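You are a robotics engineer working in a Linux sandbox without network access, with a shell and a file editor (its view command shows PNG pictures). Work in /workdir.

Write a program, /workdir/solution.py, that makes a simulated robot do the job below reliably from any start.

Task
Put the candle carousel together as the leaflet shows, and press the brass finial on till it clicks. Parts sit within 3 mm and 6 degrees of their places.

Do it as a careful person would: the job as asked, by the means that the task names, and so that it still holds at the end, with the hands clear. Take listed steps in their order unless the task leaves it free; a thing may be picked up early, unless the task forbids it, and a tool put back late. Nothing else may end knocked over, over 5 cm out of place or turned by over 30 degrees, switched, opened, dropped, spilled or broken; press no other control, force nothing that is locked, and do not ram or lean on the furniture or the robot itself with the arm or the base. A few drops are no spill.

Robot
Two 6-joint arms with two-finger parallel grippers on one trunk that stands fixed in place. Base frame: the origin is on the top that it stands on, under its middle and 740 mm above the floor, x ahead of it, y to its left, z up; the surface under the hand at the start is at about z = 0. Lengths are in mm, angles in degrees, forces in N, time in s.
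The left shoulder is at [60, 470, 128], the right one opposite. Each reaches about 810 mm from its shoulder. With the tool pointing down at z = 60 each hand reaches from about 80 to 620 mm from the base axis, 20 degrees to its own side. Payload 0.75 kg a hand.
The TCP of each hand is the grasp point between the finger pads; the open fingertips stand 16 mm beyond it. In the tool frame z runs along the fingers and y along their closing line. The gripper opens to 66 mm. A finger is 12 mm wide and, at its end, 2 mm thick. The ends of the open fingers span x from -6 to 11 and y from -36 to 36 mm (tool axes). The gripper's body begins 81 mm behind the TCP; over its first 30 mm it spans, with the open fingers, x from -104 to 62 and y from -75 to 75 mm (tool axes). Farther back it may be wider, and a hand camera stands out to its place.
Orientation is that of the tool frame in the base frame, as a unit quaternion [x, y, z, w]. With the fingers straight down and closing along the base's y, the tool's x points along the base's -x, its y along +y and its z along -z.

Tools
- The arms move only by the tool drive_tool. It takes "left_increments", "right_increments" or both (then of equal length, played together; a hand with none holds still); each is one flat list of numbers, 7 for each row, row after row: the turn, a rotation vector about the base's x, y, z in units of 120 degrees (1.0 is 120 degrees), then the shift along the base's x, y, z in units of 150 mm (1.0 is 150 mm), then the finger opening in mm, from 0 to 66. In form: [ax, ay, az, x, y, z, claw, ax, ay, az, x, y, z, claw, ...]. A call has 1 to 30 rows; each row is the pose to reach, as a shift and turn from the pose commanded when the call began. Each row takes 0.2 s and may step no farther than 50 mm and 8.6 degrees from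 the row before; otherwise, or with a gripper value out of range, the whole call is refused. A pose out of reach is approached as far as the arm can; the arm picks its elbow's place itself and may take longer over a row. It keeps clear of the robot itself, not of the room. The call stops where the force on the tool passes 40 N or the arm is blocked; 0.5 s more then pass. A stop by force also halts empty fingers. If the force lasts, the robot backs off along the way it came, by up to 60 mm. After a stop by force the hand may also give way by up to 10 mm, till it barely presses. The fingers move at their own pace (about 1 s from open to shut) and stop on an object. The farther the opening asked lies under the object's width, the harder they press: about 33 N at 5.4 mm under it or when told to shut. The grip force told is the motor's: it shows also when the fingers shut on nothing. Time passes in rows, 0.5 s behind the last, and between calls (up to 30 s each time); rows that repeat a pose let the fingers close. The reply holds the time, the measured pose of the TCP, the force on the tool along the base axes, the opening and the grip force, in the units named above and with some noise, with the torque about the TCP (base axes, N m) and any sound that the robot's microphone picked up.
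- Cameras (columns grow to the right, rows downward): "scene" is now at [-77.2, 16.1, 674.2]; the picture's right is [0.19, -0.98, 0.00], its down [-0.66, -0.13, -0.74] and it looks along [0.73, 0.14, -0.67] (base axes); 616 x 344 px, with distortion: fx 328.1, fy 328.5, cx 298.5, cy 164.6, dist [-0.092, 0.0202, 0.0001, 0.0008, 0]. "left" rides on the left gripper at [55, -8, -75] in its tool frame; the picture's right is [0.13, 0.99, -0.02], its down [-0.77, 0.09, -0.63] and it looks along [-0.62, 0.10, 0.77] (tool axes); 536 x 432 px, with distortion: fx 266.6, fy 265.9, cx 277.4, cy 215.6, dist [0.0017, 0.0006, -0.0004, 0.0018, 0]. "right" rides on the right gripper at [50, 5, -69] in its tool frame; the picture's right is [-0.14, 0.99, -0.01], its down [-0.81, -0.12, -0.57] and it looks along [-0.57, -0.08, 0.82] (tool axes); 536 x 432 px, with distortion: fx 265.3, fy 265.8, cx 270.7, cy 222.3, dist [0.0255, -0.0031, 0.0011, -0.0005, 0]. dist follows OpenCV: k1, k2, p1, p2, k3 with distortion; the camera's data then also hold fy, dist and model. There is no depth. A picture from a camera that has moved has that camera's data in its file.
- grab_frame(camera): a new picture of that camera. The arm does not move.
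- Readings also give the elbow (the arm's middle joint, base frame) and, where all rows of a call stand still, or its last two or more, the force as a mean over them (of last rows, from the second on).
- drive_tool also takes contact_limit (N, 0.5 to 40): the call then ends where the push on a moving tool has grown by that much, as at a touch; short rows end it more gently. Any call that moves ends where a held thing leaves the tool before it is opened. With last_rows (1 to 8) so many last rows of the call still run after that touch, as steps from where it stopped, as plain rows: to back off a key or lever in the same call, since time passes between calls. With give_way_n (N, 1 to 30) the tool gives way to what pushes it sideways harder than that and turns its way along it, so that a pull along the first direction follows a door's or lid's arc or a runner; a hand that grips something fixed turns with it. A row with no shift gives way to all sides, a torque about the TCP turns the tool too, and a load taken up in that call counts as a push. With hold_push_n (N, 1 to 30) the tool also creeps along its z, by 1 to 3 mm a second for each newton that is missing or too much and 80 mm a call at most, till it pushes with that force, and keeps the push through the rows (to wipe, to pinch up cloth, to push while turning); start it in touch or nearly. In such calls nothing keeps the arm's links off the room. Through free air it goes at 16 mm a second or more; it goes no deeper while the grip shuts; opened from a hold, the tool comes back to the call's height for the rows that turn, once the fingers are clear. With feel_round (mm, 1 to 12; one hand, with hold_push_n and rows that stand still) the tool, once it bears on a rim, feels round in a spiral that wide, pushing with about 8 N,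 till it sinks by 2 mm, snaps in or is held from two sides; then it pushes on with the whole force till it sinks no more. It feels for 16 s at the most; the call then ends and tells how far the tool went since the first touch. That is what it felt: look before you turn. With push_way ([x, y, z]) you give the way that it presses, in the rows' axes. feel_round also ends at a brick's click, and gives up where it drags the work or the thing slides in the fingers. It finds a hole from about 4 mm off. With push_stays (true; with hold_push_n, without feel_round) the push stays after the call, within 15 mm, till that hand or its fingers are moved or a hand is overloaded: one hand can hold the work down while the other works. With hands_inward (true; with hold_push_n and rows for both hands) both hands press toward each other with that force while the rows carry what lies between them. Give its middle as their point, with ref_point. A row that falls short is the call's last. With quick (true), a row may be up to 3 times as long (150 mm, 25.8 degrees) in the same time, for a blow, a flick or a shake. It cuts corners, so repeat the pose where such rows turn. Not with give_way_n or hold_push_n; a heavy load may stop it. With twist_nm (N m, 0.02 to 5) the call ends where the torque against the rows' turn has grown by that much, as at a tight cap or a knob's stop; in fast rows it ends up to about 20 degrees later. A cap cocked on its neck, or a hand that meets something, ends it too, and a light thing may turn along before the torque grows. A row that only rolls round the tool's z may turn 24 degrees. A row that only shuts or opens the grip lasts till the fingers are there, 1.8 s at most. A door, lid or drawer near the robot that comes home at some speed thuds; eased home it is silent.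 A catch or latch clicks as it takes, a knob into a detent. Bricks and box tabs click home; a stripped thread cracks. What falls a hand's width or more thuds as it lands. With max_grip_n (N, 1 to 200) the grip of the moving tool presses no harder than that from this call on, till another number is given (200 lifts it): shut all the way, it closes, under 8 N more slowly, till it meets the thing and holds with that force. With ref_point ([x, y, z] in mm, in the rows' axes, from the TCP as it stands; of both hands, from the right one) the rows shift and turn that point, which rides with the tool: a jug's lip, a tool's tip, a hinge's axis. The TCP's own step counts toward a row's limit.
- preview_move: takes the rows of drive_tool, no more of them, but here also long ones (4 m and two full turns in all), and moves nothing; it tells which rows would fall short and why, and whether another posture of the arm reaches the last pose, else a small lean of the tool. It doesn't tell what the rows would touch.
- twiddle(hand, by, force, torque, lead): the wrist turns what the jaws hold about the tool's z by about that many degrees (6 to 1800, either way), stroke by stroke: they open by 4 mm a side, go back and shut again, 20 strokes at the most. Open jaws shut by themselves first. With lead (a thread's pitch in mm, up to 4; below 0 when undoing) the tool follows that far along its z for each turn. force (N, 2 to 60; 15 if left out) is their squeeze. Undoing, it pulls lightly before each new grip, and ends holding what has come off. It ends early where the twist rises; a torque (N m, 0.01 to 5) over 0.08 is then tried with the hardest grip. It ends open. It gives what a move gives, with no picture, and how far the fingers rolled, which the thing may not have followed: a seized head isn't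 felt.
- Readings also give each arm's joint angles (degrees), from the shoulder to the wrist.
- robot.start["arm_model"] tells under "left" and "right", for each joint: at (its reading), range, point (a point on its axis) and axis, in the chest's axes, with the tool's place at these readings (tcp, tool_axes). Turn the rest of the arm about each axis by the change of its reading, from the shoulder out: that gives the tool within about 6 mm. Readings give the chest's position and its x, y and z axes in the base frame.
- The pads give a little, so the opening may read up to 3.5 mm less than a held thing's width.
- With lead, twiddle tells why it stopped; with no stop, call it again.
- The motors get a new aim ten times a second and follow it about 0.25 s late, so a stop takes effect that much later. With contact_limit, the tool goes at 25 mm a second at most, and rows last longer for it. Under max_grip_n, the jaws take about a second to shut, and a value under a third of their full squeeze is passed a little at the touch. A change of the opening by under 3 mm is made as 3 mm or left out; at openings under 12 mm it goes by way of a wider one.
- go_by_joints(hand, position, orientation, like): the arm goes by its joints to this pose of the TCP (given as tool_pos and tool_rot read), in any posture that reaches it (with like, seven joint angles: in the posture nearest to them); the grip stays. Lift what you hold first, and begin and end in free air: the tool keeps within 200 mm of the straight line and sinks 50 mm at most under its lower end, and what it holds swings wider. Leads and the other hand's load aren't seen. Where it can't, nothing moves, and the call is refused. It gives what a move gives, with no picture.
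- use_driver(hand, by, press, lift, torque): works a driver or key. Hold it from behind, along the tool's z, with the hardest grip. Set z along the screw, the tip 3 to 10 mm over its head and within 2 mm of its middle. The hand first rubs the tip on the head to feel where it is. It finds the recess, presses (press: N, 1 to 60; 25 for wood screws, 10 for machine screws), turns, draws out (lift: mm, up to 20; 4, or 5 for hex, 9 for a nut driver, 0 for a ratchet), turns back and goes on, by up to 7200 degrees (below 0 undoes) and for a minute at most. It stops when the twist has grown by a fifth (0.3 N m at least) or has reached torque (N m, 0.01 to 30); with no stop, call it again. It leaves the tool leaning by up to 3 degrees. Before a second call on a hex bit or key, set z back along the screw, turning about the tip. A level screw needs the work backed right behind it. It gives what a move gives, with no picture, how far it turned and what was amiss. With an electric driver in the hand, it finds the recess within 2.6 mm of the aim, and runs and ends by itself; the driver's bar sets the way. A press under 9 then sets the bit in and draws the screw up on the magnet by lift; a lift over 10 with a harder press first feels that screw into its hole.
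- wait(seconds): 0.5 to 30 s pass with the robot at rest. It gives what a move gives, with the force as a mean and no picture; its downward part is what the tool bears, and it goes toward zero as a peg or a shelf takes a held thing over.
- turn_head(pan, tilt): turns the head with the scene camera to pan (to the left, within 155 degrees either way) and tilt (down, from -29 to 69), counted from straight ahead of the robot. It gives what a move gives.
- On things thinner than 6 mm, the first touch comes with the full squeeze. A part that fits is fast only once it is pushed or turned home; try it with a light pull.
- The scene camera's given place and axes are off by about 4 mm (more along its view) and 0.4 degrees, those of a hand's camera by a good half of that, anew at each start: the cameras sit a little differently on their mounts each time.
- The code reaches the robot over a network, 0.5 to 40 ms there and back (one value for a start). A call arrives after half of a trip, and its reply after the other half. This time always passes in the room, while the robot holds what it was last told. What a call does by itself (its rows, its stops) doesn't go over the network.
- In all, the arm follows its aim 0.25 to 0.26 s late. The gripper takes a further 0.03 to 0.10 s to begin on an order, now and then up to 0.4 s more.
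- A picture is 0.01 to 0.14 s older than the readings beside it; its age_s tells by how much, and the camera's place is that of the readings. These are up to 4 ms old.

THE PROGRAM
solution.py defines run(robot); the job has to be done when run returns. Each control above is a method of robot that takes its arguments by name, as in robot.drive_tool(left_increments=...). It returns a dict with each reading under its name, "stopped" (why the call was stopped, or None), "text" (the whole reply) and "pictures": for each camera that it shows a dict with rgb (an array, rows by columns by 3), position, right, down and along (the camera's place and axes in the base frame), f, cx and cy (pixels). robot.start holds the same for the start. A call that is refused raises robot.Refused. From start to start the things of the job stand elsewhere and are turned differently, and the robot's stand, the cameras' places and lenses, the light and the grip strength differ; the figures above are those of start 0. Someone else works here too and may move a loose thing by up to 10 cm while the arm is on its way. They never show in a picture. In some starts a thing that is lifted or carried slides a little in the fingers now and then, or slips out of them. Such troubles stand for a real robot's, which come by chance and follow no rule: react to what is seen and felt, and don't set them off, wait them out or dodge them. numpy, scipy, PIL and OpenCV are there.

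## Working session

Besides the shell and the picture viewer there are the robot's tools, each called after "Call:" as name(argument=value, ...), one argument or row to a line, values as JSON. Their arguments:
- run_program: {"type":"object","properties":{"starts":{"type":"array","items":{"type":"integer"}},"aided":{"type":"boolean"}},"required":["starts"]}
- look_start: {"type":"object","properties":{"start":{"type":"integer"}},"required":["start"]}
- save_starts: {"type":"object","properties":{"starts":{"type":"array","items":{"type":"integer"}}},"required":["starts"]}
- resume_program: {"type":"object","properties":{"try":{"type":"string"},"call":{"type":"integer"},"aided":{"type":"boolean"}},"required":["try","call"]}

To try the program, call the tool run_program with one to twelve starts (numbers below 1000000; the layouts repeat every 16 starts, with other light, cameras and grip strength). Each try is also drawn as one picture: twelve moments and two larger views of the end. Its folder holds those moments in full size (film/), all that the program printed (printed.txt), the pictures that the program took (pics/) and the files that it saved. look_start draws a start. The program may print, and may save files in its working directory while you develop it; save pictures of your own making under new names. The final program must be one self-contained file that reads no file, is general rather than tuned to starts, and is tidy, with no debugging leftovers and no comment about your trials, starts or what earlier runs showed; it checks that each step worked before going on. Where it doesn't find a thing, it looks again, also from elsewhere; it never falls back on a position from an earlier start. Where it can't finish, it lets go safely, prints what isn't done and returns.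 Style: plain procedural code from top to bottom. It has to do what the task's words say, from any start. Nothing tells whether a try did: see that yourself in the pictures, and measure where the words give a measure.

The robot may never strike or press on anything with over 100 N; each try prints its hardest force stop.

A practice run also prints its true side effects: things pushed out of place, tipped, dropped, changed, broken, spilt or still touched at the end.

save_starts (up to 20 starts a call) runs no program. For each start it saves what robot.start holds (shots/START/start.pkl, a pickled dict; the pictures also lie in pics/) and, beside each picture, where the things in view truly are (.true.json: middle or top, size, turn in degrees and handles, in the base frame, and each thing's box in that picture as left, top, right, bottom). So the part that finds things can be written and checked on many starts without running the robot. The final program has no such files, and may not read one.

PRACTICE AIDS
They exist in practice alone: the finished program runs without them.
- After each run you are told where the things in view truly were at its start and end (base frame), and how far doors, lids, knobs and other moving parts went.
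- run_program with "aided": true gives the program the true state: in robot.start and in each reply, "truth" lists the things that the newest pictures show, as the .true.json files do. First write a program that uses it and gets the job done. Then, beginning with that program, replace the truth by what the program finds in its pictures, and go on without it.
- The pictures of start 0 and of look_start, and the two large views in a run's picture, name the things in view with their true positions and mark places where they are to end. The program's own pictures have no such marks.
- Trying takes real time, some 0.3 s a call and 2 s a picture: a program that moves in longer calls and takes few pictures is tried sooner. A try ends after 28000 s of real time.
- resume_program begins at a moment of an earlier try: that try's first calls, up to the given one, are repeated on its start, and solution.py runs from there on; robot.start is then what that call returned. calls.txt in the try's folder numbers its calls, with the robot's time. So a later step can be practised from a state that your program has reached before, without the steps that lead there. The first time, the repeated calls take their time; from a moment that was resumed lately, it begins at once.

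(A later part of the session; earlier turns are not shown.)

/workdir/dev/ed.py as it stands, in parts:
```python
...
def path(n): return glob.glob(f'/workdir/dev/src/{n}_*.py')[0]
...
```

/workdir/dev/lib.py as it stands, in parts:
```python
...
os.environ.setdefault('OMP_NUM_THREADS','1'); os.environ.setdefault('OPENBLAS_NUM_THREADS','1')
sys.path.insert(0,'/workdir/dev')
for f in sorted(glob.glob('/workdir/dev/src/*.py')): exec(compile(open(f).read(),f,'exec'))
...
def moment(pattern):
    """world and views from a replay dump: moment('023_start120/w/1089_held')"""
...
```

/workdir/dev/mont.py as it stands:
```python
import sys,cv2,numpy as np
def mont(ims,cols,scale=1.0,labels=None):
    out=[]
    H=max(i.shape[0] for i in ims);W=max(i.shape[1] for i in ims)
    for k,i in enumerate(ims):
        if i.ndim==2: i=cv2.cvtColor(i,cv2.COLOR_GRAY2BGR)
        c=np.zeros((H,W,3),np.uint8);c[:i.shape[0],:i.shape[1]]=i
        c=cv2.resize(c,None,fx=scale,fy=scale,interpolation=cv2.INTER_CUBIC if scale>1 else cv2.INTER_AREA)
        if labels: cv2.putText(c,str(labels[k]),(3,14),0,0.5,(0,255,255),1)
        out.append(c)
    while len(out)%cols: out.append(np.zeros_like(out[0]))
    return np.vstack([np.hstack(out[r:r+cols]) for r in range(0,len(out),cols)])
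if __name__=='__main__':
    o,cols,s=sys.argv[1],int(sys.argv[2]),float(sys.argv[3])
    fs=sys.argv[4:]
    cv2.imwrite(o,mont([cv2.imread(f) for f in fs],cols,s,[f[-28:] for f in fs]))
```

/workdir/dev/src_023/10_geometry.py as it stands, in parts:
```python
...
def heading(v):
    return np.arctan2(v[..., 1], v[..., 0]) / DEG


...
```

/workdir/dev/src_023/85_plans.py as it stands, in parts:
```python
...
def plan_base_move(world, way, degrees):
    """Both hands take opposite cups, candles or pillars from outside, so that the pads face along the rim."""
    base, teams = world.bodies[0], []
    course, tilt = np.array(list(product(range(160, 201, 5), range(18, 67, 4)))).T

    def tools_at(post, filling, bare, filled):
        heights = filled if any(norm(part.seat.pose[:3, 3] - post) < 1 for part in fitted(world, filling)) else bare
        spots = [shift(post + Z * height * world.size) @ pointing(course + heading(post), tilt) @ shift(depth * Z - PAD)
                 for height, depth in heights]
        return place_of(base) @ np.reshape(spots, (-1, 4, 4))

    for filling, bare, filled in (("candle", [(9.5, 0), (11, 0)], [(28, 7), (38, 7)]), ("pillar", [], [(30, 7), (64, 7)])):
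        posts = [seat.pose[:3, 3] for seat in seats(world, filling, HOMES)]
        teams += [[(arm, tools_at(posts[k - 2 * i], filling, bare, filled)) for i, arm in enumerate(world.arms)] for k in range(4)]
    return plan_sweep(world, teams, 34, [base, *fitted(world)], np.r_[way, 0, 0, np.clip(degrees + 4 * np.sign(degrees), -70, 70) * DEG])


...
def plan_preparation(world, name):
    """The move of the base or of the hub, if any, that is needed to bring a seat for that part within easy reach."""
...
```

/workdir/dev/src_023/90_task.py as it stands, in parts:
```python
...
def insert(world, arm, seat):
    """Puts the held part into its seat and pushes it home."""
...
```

View /workdir/tmp/a.png

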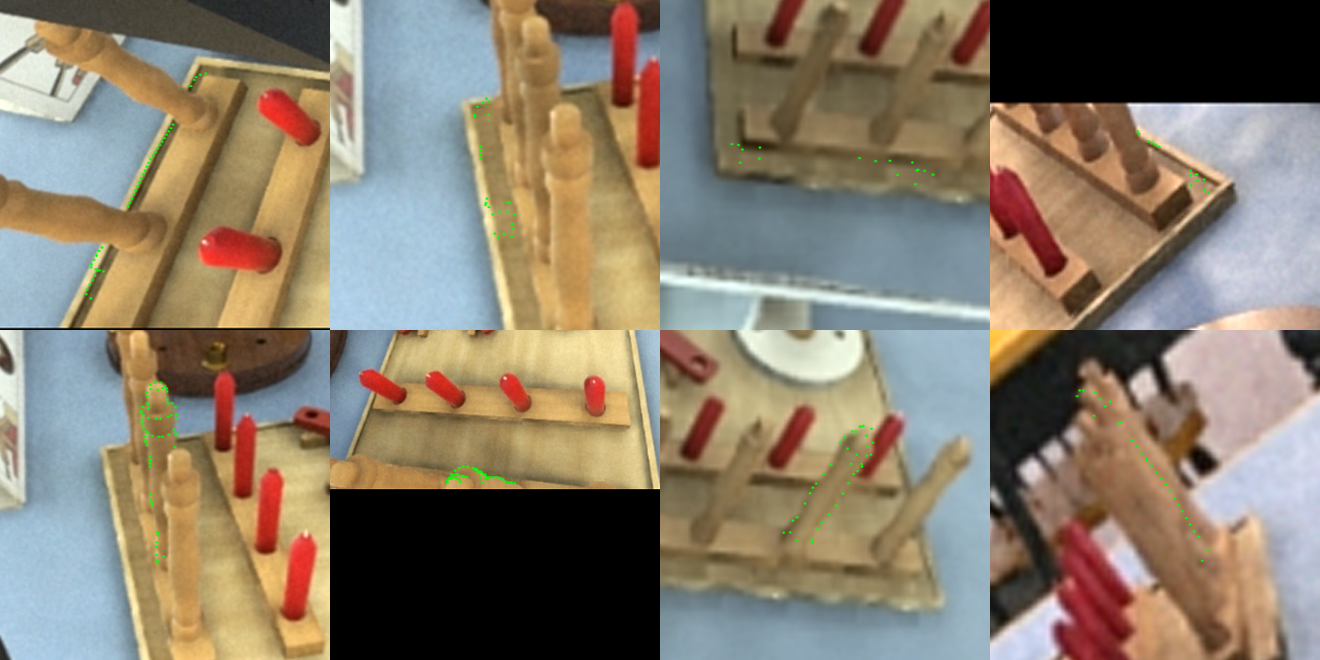

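```bash
cd /workdir && cat > tmp/t13.py <<'EOF'
import glob,collections,sys,numpy as np
Q=collections.defaultdict(list); G=collections.defaultdict(list)
for f in sorted(glob.glob('/workdir/runs/02[2-9]_start*/log.txt')):
    k=None
    for l in open(f):
        w=l.split()
        if len(w)<2: continue
        if w[1]=='PICK': k=0; name=w[2]
        elif k is not None and w[1]=='track' and w[2]==name and k<2: Q[name,k].append((round(float(w[4])*int(w[5])/(int(w[5])+8),2),int(w[5]))); k+=1
        elif k is not None and w[1]=='gap': G[name].append(round(float(w[2])-float(w[3]),1)); k=None
        elif w[1]=='===': k=None
for k,v in sorted(Q.items()): v.sort(); print(k,len(v),v[:5],v[len(v)//2])
for k,v in G.items(): v.sort(); print(k,v[:3],v[-3:])
EOF
python3 tmp/t13.py; cat tmp/replay12*.txt | grep -E "finish|DIV"; ps aux | grep replay.py | grep -v grep | awk '{print $10,$13}'
```

```text
('candle', 0) 57 [(0.59, 38), (0.6, 70), (0.63, 36), (0.63, 42), (0.64, 53)] (0.75, 62)
('candle', 1) 57 [(0.61, 71), (0.62, 73), (0.63, 55), (0.64, 73), (0.66, 46)] (0.74, 79)
('cross', 0) 12 [(0.83, 247), (0.85, 233), (0.85, 240), (0.85, 310), (0.86, 239)] (0.86, 280)
('cross', 1) 12 [(0.76, 219), (0.78, 246), (0.79, 233), (0.79, 234), (0.8, 222)] (0.81, 230)
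('finial', 0) 12 [(0.52, 64), (0.62, 64), (0.62, 65), (0.64, 64), (0.65, 65)] (0.69, 101)
('finial', 1) 12 [(0.63, 68), (0.64, 58), (0.66, 67), (0.66, 99), (0.68, 63)] (0.7, 68)
('hub', 0) 18 [(0.09, 210), (0.88, 165), (0.89, 110), (0.89, 130), (0.9, 123)] (0.91, 166)
('hub', 1) 17 [(0.87, 133), (0.87, 138), (0.87, 169), (0.89, 132), (0.91, 124)] (0.92, 210)
('pillar', 0) 53 [(0.16, 138), (0.52, 147), (0.52, 168), (0.58, 169), (0.62, 150)] (0.7, 160)
('pillar', 1) 52 [(0.48, 159), (0.55, 148), (0.57, 158), (0.63, 98), (0.63, 155)] (0.7, 135)
('spindle', 0) 17 [(0.12, 291), (0.69, 324), (0.7, 317), (0.73, 241), (0.74, 316)] (0.77, 262)
('spindle', 1) 16 [(0.69, 278), (0.72, 232), (0.75, 259), (0.76, 234), (0.76, 239)] (0.79, 243)
('toadstool', 0) 13 [(0.7, 76), (0.72, 85), (0.72, 94), (0.75, 96), (0.76, 86)] (0.79, 73)
('toadstool', 1) 13 [(0.64, 100), (0.66, 87), (0.68, 99), (0.7, 88), (0.71, 98)] (0.73, 97)
('tree', 0) 18 [(0.56, 128), (0.62, 132), (0.67, 83), (0.67, 119), (0.67, 124)] (0.69, 127)
('tree', 1) 18 [(0.66, 91), (0.66, 134), (0.66, 140), (0.7, 127), (0.7, 131)] (0.72, 132)
('vane', 0) 97 [(0.09, 173), (0.47, 117), (0.5, 90), (0.6, 128), (0.61, 214)] (0.75, 108)
('vane', 1) 94 [(0.12, 199), (0.3, 110), (0.43, 129), (0.49, 109), (0.57, 96)] (0.68, 165)
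spindle [-0.8, -0.8, -0.8] [-0.6, -0.6, -0.4]
tree [-5.9, -5.7, -5.4] [-4.4, -4.3, -4.1]
toadstool [-2.1, -2.0, -1.9] [-1.6, -1.6, -1.5]
pillar [-2.4, -2.4, -2.3] [-1.7, -1.7, -1.6]
candle [-1.9, -1.9, -1.8] [-1.5, -1.4, -1.4]
cross [-1.2, -1.2, -1.2] [-0.2, 0.1, 0.7]
hub [-1.3, -0.8, -0.6] [0.4, 0.5, 0.8]
vane [-11.1, -0.8, -0.7] [-0.3, -0.3, -0.1]
finial [-1.8, -1.6, -1.6] [-1.3, -1.2, -1.2]
finished 1559 differences 0
finished 1294 differences 0
finished 1215 differences 0
finished 1324 differences 0
0:00 -I{}
0:00 python3
3:36 023_start126
0:00 python3
0:26 023_start124
```

```bash
cd /workdir && cat > tmp/t14.py <<'EOF'
import sys; sys.path.insert(0,'/workdir/dev')
import lib
from lib import *
import inspect
src=inspect.getsource(plan_base_move)
old='(("candle", [(9.5, 0), (11, 0)], [(28, 7), (38, 7)]), ("pillar", [], [(30, 7), (64, 7)]))'
V={'cups':'(("candle", [(9.5, 0), (11, 0)], [(9.5, 0), (11, 0)]),)','pillars':'(("pillar", [], [(30, 7), (64, 7)]),)'}
for d in sorted(glob.glob('/workdir/runs/023_start12[0235]')):
    for l in open(d+'/log.txt'):
        if 'TURN base' in l:
            n=int(l.split()[0][1:]); w,_=moment(f'{d}/w/{n:04d}_step_.pkl'); name=next(p.name for p in w.parts if not p.seat)
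            if name not in('candle','pillar'): continue
            res=[]
            for k,v in V.items():
                exec(src.replace(old,v),vars(lib))
                try: p=plan_preparation(w,name); res.append(f'{k} {heading(p.sweep[-1][:3,0]):.0f} c{p.cost:.1f}')
                except Trouble: res.append(k+' none')
            print(d[-3:],n,name,l.split()[3],l.split(']')[1].split()[0],res,flush=True)
EOF
python3 tmp/t14.py; grep -h -E "TURN base|gap \[|swept.*\), \(|led" runs/023_start*/log.txt | grep -A3 "TURN base" | grep -E "gap|led" | cut -c1-80 | paste - - 
```

```text
120 520 candle 70.00 9.34 ['cups 70 c12.4', 'pillars 24 c21.9']
122 575 candle 70.00 9.83 ['cups 70 c12.9', 'pillars 46 c14.0']
123 341 pillar -45.50 13.69 ['cups -46 c13.7', 'pillars -70 c14.3']
123 575 candle -70.00 8.32 ['cups -70 c14.1', 'pillars -46 c13.3']
125 597 candle -56.00 11.47 ['cups none', 'pillars -56 c11.5']
125 623 candle -45.50 11.11 ['cups -46 c15.7', 'pillars -56 c13.7']
#68 gap [18.3, 18.3]	#74 led [ 2.17 -2.3   0.22 -0.   -0.    1.42]
#532 gap [22.6, 11.3]	#538 led [ 1.59 -2.08 -0.01 -0.    0.   -4.86]
#465 gap [19.5, 12.2]	#471 led [ 2.22  4.03  0.01 -0.   -0.    4.27]
#538 gap [11.5, 12.0]	#544 led [-1.82  3.24  0.19 -0.   -0.    5.87]
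#66 gap [23.2, 18.9]	#72 led [ 6.   -5.4  -0.43 -0.   -0.   -0.14]
#162 gap [18.9, 18.9]	#168 led [ 1.51 -1.82  0.08  0.   -0.    3.82]
#590 gap [18.9, 11.8]	#596 led [ 3.07 -0.64  0.02 -0.   -0.   -3.64]
#356 gap [19.6, 19.9]	#362 led [ 3.53  3.7  -0.01 -0.    0.    4.32]
#589 gap [11.9, 11.9]	#595 led [-1.1   1.88 -0.17 -0.   -0.    6.06]
#358 gap [19.4, 19.8]	#364 led [ 4.06  3.18 -0.02  0.   -0.    4.71]
#564 gap [11.9, 12.2]	#570 led [ 0.98  1.76 -0.14  0.   -0.    4.21]
#186 gap [18.7, 18.7]	#192 led [ 4.18 -0.91 -0.02 -0.   -0.    3.94]
#615 gap [14.4, 13.9]	#621 led [ 3.29 -0.59 -0.03 -0.   -0.    8.46]
#639 gap [11.8, 11.8]	#645 led [-0.42  4.83 -0.03  0.   -0.    6.3 ]
#379 gap [13.7, 15.2]	#445 settled 0.13
#591 gap [11.7, 12.1]	#597 led [ 1.36  1.17  0.1  -0.   -0.    4.64]
#361 gap [18.4, 18.4]	#367 led [ 4.53 -2.4  -0.01  0.   -0.   -4.5 ]
#614 gap [11.5, 11.5]	#620 led [ 3.12 -2.64 -0.06  0.   -0.    5.24]
```

```bash
cd /workdir && ls dev/src && wc -l dev/src/* && cat dev/ed.py && cat dev/mk.sh && ps aux | grep -c replay
```

```text
10_geometry.py
20_shapes.py
25_parts.py
30_kinematics.py
40_estimate.py
50_seeing.py
60_search.py
70_room.py
75_motion.py
80_looking.py
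85_plans.py
90_task.py
    81 dev/src/10_geometry.py
   122 dev/src/20_shapes.py
   126 dev/src/25_parts.py
   112 dev/src/30_kinematics.py
   168 dev/src/40_estimate.py
   213 dev/src/50_seeing.py
   231 dev/src/60_search.py
    99 dev/src/70_room.py
   160 dev/src/75_motion.py
   298 dev/src/80_looking.py
   289 dev/src/85_plans.py
   285 dev/src/90_task.py
  2184 total
# tiny editing helpers: sub(file, old, new) ; fn(file, name, newtext) replaces a top-level function
import glob,re
def path(n): return glob.glob(f'/workdir/dev/src/{n}_*.py')[0]
def sub(n,old,new):
    s=open(path(n)).read(); assert s.count(old)==1,(s.count(old),old); open(path(n),'w').write(s.replace(old,new))
def fn(n,name,new):
    s=open(path(n)).read(); m=re.search(rf'^def {name}\(.*?(?=^\S|\Z)',s,re.S|re.M); assert m,name
    open(path(n),'w').write(s[:m.start()]+(new.strip('\n')+'\n\n\n' if new else '')+s[m.end():])
#!/bin/bash
# mk.sh [extra python]: dev build ;  mk.sh final: stripped build
cd /workdir
if [ "$1" = final ]; then cat dev/src/*.py | grep -v '# DEV$' > solution.py; else cat dev/src/*.py dev/head.py > solution.py; echo "$1" >> solution.py; fi
python3 -c "import ast;ast.parse(open('solution.py').read())"; wc -l solution.py
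6
```

```bash
cd /workdir && cat dev/src/90_task*
```

```text
# ---------------------------------------------------------------- the steps of the job

def raised(pose, height):
    return shift(Z * height) @ pose


def make_way(world, arm, postures):
    """Parks the other arm if it is near any of the postures."""
    room, other = surroundings(world, world.bodies, floor=-500), partner(world, arm)
    room.company = [posture(other)]
    if clearance(room, arm, np.array(postures), FIST).min() < ROOMY:
        park(world, other)


def fetch(world, name):
    """Takes up a part of that name."""
    pick = plan_pick(world, name)
    arm, part, planned = pick.arm, pick.part, place_of(pick.part)
    note("PICK", name, arm.name, planned[:3, 3].round(), pick.cost, pick.joints.round(), "tilt", angle(pick.grip[:3, 2], -Z), apply(pick.grip, PAD), pick.opening, pick.gate.tightest, pick.gate.free)  # DEV
    tool, spot = planned @ pick.grip, apply(pick.grip, PAD)
    make_way(world, arm, [pick.gate.joints, pick.joints])
    open_hand(world, arm, pick.opening)
    travel(world, arm, pick.gate.joints)
    part.setbacks += 1
    for doubt in (3, 1):
        loosen(world, part, doubt, doubt)
        if not track(world, part, [take_view(world, arm)]) and doubt > 1:
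            snapshot(world, "lost", world.views[-1:], part)  # DEV
            forget(world, part)
            raise Trouble(f"the {name} is not where it was")
        snapshot(world, "pick", world.views[-1:], part)  # DEV
        if norm(apply(place_of(part), spot) - apply(planned, spot)) > 9 or angle(place_of(part)[:3, 2], planned[:3, 2]) > 12:
            return
        goal = shift(apply(place_of(part), spot) - apply(planned, spot)) @ tool
        if doubt > 1:
            glide(world, arm, shift(6 * unit(place_of(arm.hand)[:3, 3] - goal[:3, 3]) + 2 * Z) @ goal)
    glide(world, arm, goal, 4)
    line_up(world, arm, goal, PAD, 0.8)
    set_claw(world, arm, 0)
    note("gap", arm.gap, width_of(world, name))  # DEV
    if arm.gap < width_of(world, name) / 2:
        set_claw(world, arm, pick.opening)
        forget(world, part)
        raise Trouble(f"the fingers missed the {name}")
    attach(world, part, arm.hand)
    arm.load, arm.held_gap, part.seat, part.misses = part, arm.gap, None, 0
    glide(world, arm, raised(place_of(arm.hand), 22), 4, freely=False)
    back_out(world, arm)


def release(world, arm, carrier):
    part, arm.load = arm.load, None
    attach(world, part, carrier)
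    loosen(world, part, 1.5, 3)
    set_claw(world, arm, arm.gap + 14)
    back_out(world, arm)


def look_at_work(world, arm):
    """Measures the held part and the carousel with both hands' cameras."""
    views = [take_view(world, each) for each in world.arms]
    track_carousel(world, views)
    found = track_load(world, arm, views)
    snapshot(world, "work", views, arm.load)  # DEV
    if not found:
        raise Trouble(f"the {arm.load.name} is not seen in the hand")


def tool_for(arm, seat, height):
    """The tool's pose that holds the part so high over its seat."""
    return seat_pose(seat) @ shift(Z * height) @ inverse(arm.load.pose)


def enter(world, arm, seat, mouth):
    """Lines the part up just over the mouth of its seat, and dips it in by the shoulder alone, which keeps it on its line."""
    part = arm.load
    for offset in (0 * Z, 0 * Z, *spokes(3) * 0.4, 0 * Z, *spokes(4) * 0.8):
        if abs(height_over(seat, part) - mouth - 5) > 2:
            glide(world, arm, tool_for(arm, seat, mouth + 5), 4)
        look_at_work(world, arm)
        joints = joints_for(arm, shift(offset) @ tool_for(arm, seat, mouth - 0.5), bend_of(posture(arm)))
        if not np.isfinite(joints).all():
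            break
        upward = np.eye(6)[1] / levers(arm, joints, place_of(part)[:3, 3])[2, 1] / DEG
        line_up(world, arm, tool_at(arm, joints + 4.5 * upward), part.pose[:3, 3], 0.3)
        for depth in (4, 6, 10) if part.name == "candle" else (4, 5.5):
            follow(world, arm, posture(arm) - np.outer((0.5, 1), upward * (height_over(seat, part) - mouth + depth)), freely=False)
            note("enter", offset, (inverse(seat_pose(seat)) @ place_of(part))[:3, 3] - Z * mouth, "F", world.reply[arm.name + "_contact_force"])  # DEV
            if height_over(seat, part) < mouth - 3:
                look_at_work(world, arm)
                note("entered", (inverse(seat_pose(seat)) @ place_of(part))[:3, 3] - Z * mouth, angle(seat_pose(seat)[:3, 2], place_of(part)[:3, 2]))  # DEV
                if height_over(seat, part) < mouth - 2:
                    return
                break
        glide(world, arm, raised(place_of(arm.hand), 6), 3, freely=False)
    raise Trouble(f"the {part.name} did not go into its seat")


def sink(world, arm, seat, height):
    """Slides the part down its seat's axis to that height."""
    tool = place_of(arm.hand)
    glide(world, arm, shift(seat_pose(seat)[:3, 2] * (height - height_over(seat, arm.load))) @ tool, 4, freely=False)


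def insert(world, arm, seat):
    """Puts the held part into its seat and pushes it home."""
    part = arm.load
    hover = joints_for(arm, tool_for(arm, seat, seat.depth + 5), bend_of(seat.joints))
    points = apply(seat_pose(seat) @ shift(Z * (seat.depth + 5)), np.vstack([some(part.shape.skin, 30), spokes(30) * 9]))
    watch(world, arm, [seat.gate.joints, seat.joints, hover], points, 170)
    track_carousel(world, [take_view(world, partner(world, arm))])
    travel(world, arm, seat.gate.joints)
    look_at_work(world, arm)
    glide(world, arm, tool_for(arm, seat, seat.depth + 12))
    enter(world, arm, seat, seat.depth)
    if part.name == "cross":
        enter(world, arm, seat, 12 * world.size)
    sink(world, arm, seat, -1.5)
    for force in (8, 14, 20, 26, 32) if part.name == "finial" else (3, 6, 10, 13, 16):
        look_at_work(world, arm)
        note("sunk", (inverse(seat_pose(seat)) @ place_of(part))[:3, 3], "F", world.reply[arm.name + "_contact_force"])  # DEV
        if world.clicked if part.name == "finial" else height_over(seat, part) < 1:
            break
        press(world, arm, place_of(part)[:3, 3], -force * Z)
    follow(world, arm, posture(arm), freely=False)


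def deliver(world, arm):
    """Puts the held part in its place, or else lays it down for a better grip."""
    part = arm.load
    track_load(world, arm, [take_view(world, arm)])
    snapshot(world, "held", world.views[-1:], part)  # DEV
    seat = plan_place(world, arm)
    note("PLACE", part.name, seat.carrier.name, seat_pose(seat)[:3, 3].round(), seat.cost, seat.joints.round(), seat.gate.tightest, seat.gate.free)  # DEV
    part.misses += 1
    world.clicked = False
    if seat.depth:
        insert(world, arm, seat)
    else:
        make_way(world, arm, [seat.gate.joints, seat.joints])
        travel(world, arm, seat.gate.joints)
        glide(world, arm, tool_for(arm, seat, 12))
        sink(world, arm, seat, 0.5)
    release(world, arm, seat.carrier)
    views = [take_view(world, each) for each in (world.arms if seat.depth else [arm])]
    if seat.depth:
        track_carousel(world, views)
    found = track(world, part, views, 0.25)
    snapshot(world, "placed", views, part)  # DEV
    if not found:
        forget(world, part)
        raise Trouble(f"the {part.name} is not where it was put")
    if seat.depth:
        settle(world, part, views)
    note("PLACED", part.name, bool(part.seat))  # DEV


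def lead(world, plan):
    """Slides or turns the base, or turns the hub, as planned."""
    body, planned = plan.body, place_of(plan.body)
    note("TURN", body.name, heading(plan.sweep[-1][:3, 0]), (plan.sweep[-1] @ planned - planned)[:2, 3].round(), plan.cost, [(way.arm.name, way.path[0].round(), way.path[-1].round()) for way in plan.ways])  # DEV
    first = plan.ways[0]
    if body.name == "hub":
        watch(world, first.arm, [first.gate.joints, *first.path[::4]], apply(planned, spokes(24) * 80 + Z * 30), 220)
    else:
        make_way(world, first.arm, [first.gate.joints])
    for way in plan.ways:
        open_hand(world, way.arm, plan.opening)
        travel(world, way.arm, way.gate.joints)
    track_carousel(world, [take_view(world, arm) for arm in world.arms])
    moved = place_of(body) @ inverse(planned)
    if any(norm((moved @ way.tool - way.tool)[:3, 3]) > 7 for way in plan.ways):
        return
    for way in plan.ways:
        glide(world, way.arm, moved @ way.tool, 6)
        line_up(world, way.arm, moved @ way.tool, PAD, 1)
    if body.name == "base":
        for arm in world.arms:
            set_claw(world, arm, 0)
        note("gap", [arm.gap for arm in world.arms])  # DEV
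    try:
        if min(arm.gap for arm in world.arms) < 8:
            raise Trouble("the fingers missed a cup")
        play(world, [(way.arm, aim_for(way.arm, way.path + posture(way.arm) - way.path[0], np.sign(np.gradient(way.path, axis=0))))
                     for way in plan.ways])
        note("swept", [(posture(way.arm) - way.path[-1], world.reply[way.arm.name + "_contact_force"], way.arm.gap) for way in plan.ways])  # DEV
        body.pose = inverse(place_of(body.parent)) @ plan.sweep[-1] @ place_of(body)
    finally:
        for way in plan.ways:
            set_claw(world, way.arm, plan.opening)
    loosen(world, world.bodies[0], (3, 3, 0), (0, 0, 3))
    track_carousel(world, [take_view(world, arm) for arm in (*world.arms, None)])
    snapshot(world, "turned", world.views[-3:], body)  # DEV
    note("led", untwist(inverse(plan.sweep[-1] @ planned) @ place_of(body)) / errors(1, 1))  # DEV
    for way in plan.ways:
        back_out(world, way.arm)


def next_step(world):
    """Does the next thing that is needed. False once every part is in its place."""
    for arm in world.arms:
        if arm.load:
            deliver(world, arm)
            return True
    name = next((part.name for part in world.parts if not part.seat), None)
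    if name is None:
        return False
    if not loose(world, name):
        raise Trouble(f"the {name} was not found")
    if plan := plan_preparation(world, name):
        lead(world, plan)
    else:
        fetch(world, name)
    return True


def clear_hands(world):
    for arm in (*world.arms, world.arms[0]):
        with suppress(Trouble, world.robot.Refused):
            park(world, arm)


def take_stock(world):
    """Looks everything over, from more and more places while something is missing."""
    clear_hands(world)
    for count in (4, 6, 6):
        survey(world, count, [middle_of(world.bodies[0]), *likely_places(world)])
        if all(body.known for body in world.bodies):
            break


def get_bearings(robot):
    """Finds the arms' errors and all the things; begins anew if the base is moved meanwhile."""
    for attempt in range(5):
        world = new_world(robot, attempt)
        try:
            calibrate(world)
            survey(world, 15)
            return world
        except (Trouble, robot.Refused) as trouble:
            print(f"Starting over, as {trouble}.")
    clear_hands(world)


def assemble(world):
    """Works through the steps while they lead anywhere. Takes stock after every trouble and at the end."""
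    unsure, most, troubles = not all(body.known for body in world.bodies), 0, 0
    for _ in range(200):
        try:
            checkpoint(world)  # DEV
            if unsure:
                take_stock(world)
                if all(part.seat for part in world.parts):
                    return
            unsure = not next_step(world)
        except (Trouble, world.robot.Refused) as trouble:
            print(f"Looking again, as {trouble}.")
            note("TROUBLE", trouble)  # DEV
            dump(world, "trouble")  # DEV
            unsure, troubles = True, troubles + 1
            if troubles > 8:
                return
        if len(fitted(world)) > most:
            most, troubles = len(fitted(world)), 0


def run(robot):
    robot = watched(robot)  # DEV
    world = get_bearings(robot)
    if world is None:
        print("Nothing is done: the carousel's base was not found.")
        return
    assemble(world)
    for arm in world.arms * 2:
        if arm.load:
            arm.load.misses = 3
            with suppress(Trouble, robot.Refused):
                deliver(world, arm)
    clear_hands(world)
    note("END", [(p.name, height_over(p.seat, p).round(1), skew_in(p.seat, p).round(1)) for p in fitted(world)])  # DEV
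    dump(world, "end")  # DEV
    missing = [part.name for part in world.parts if not part.seat]
    print(f"Not fitted: {', '.join(missing)}." if missing else "The carousel is complete and the finial has clicked.")
```

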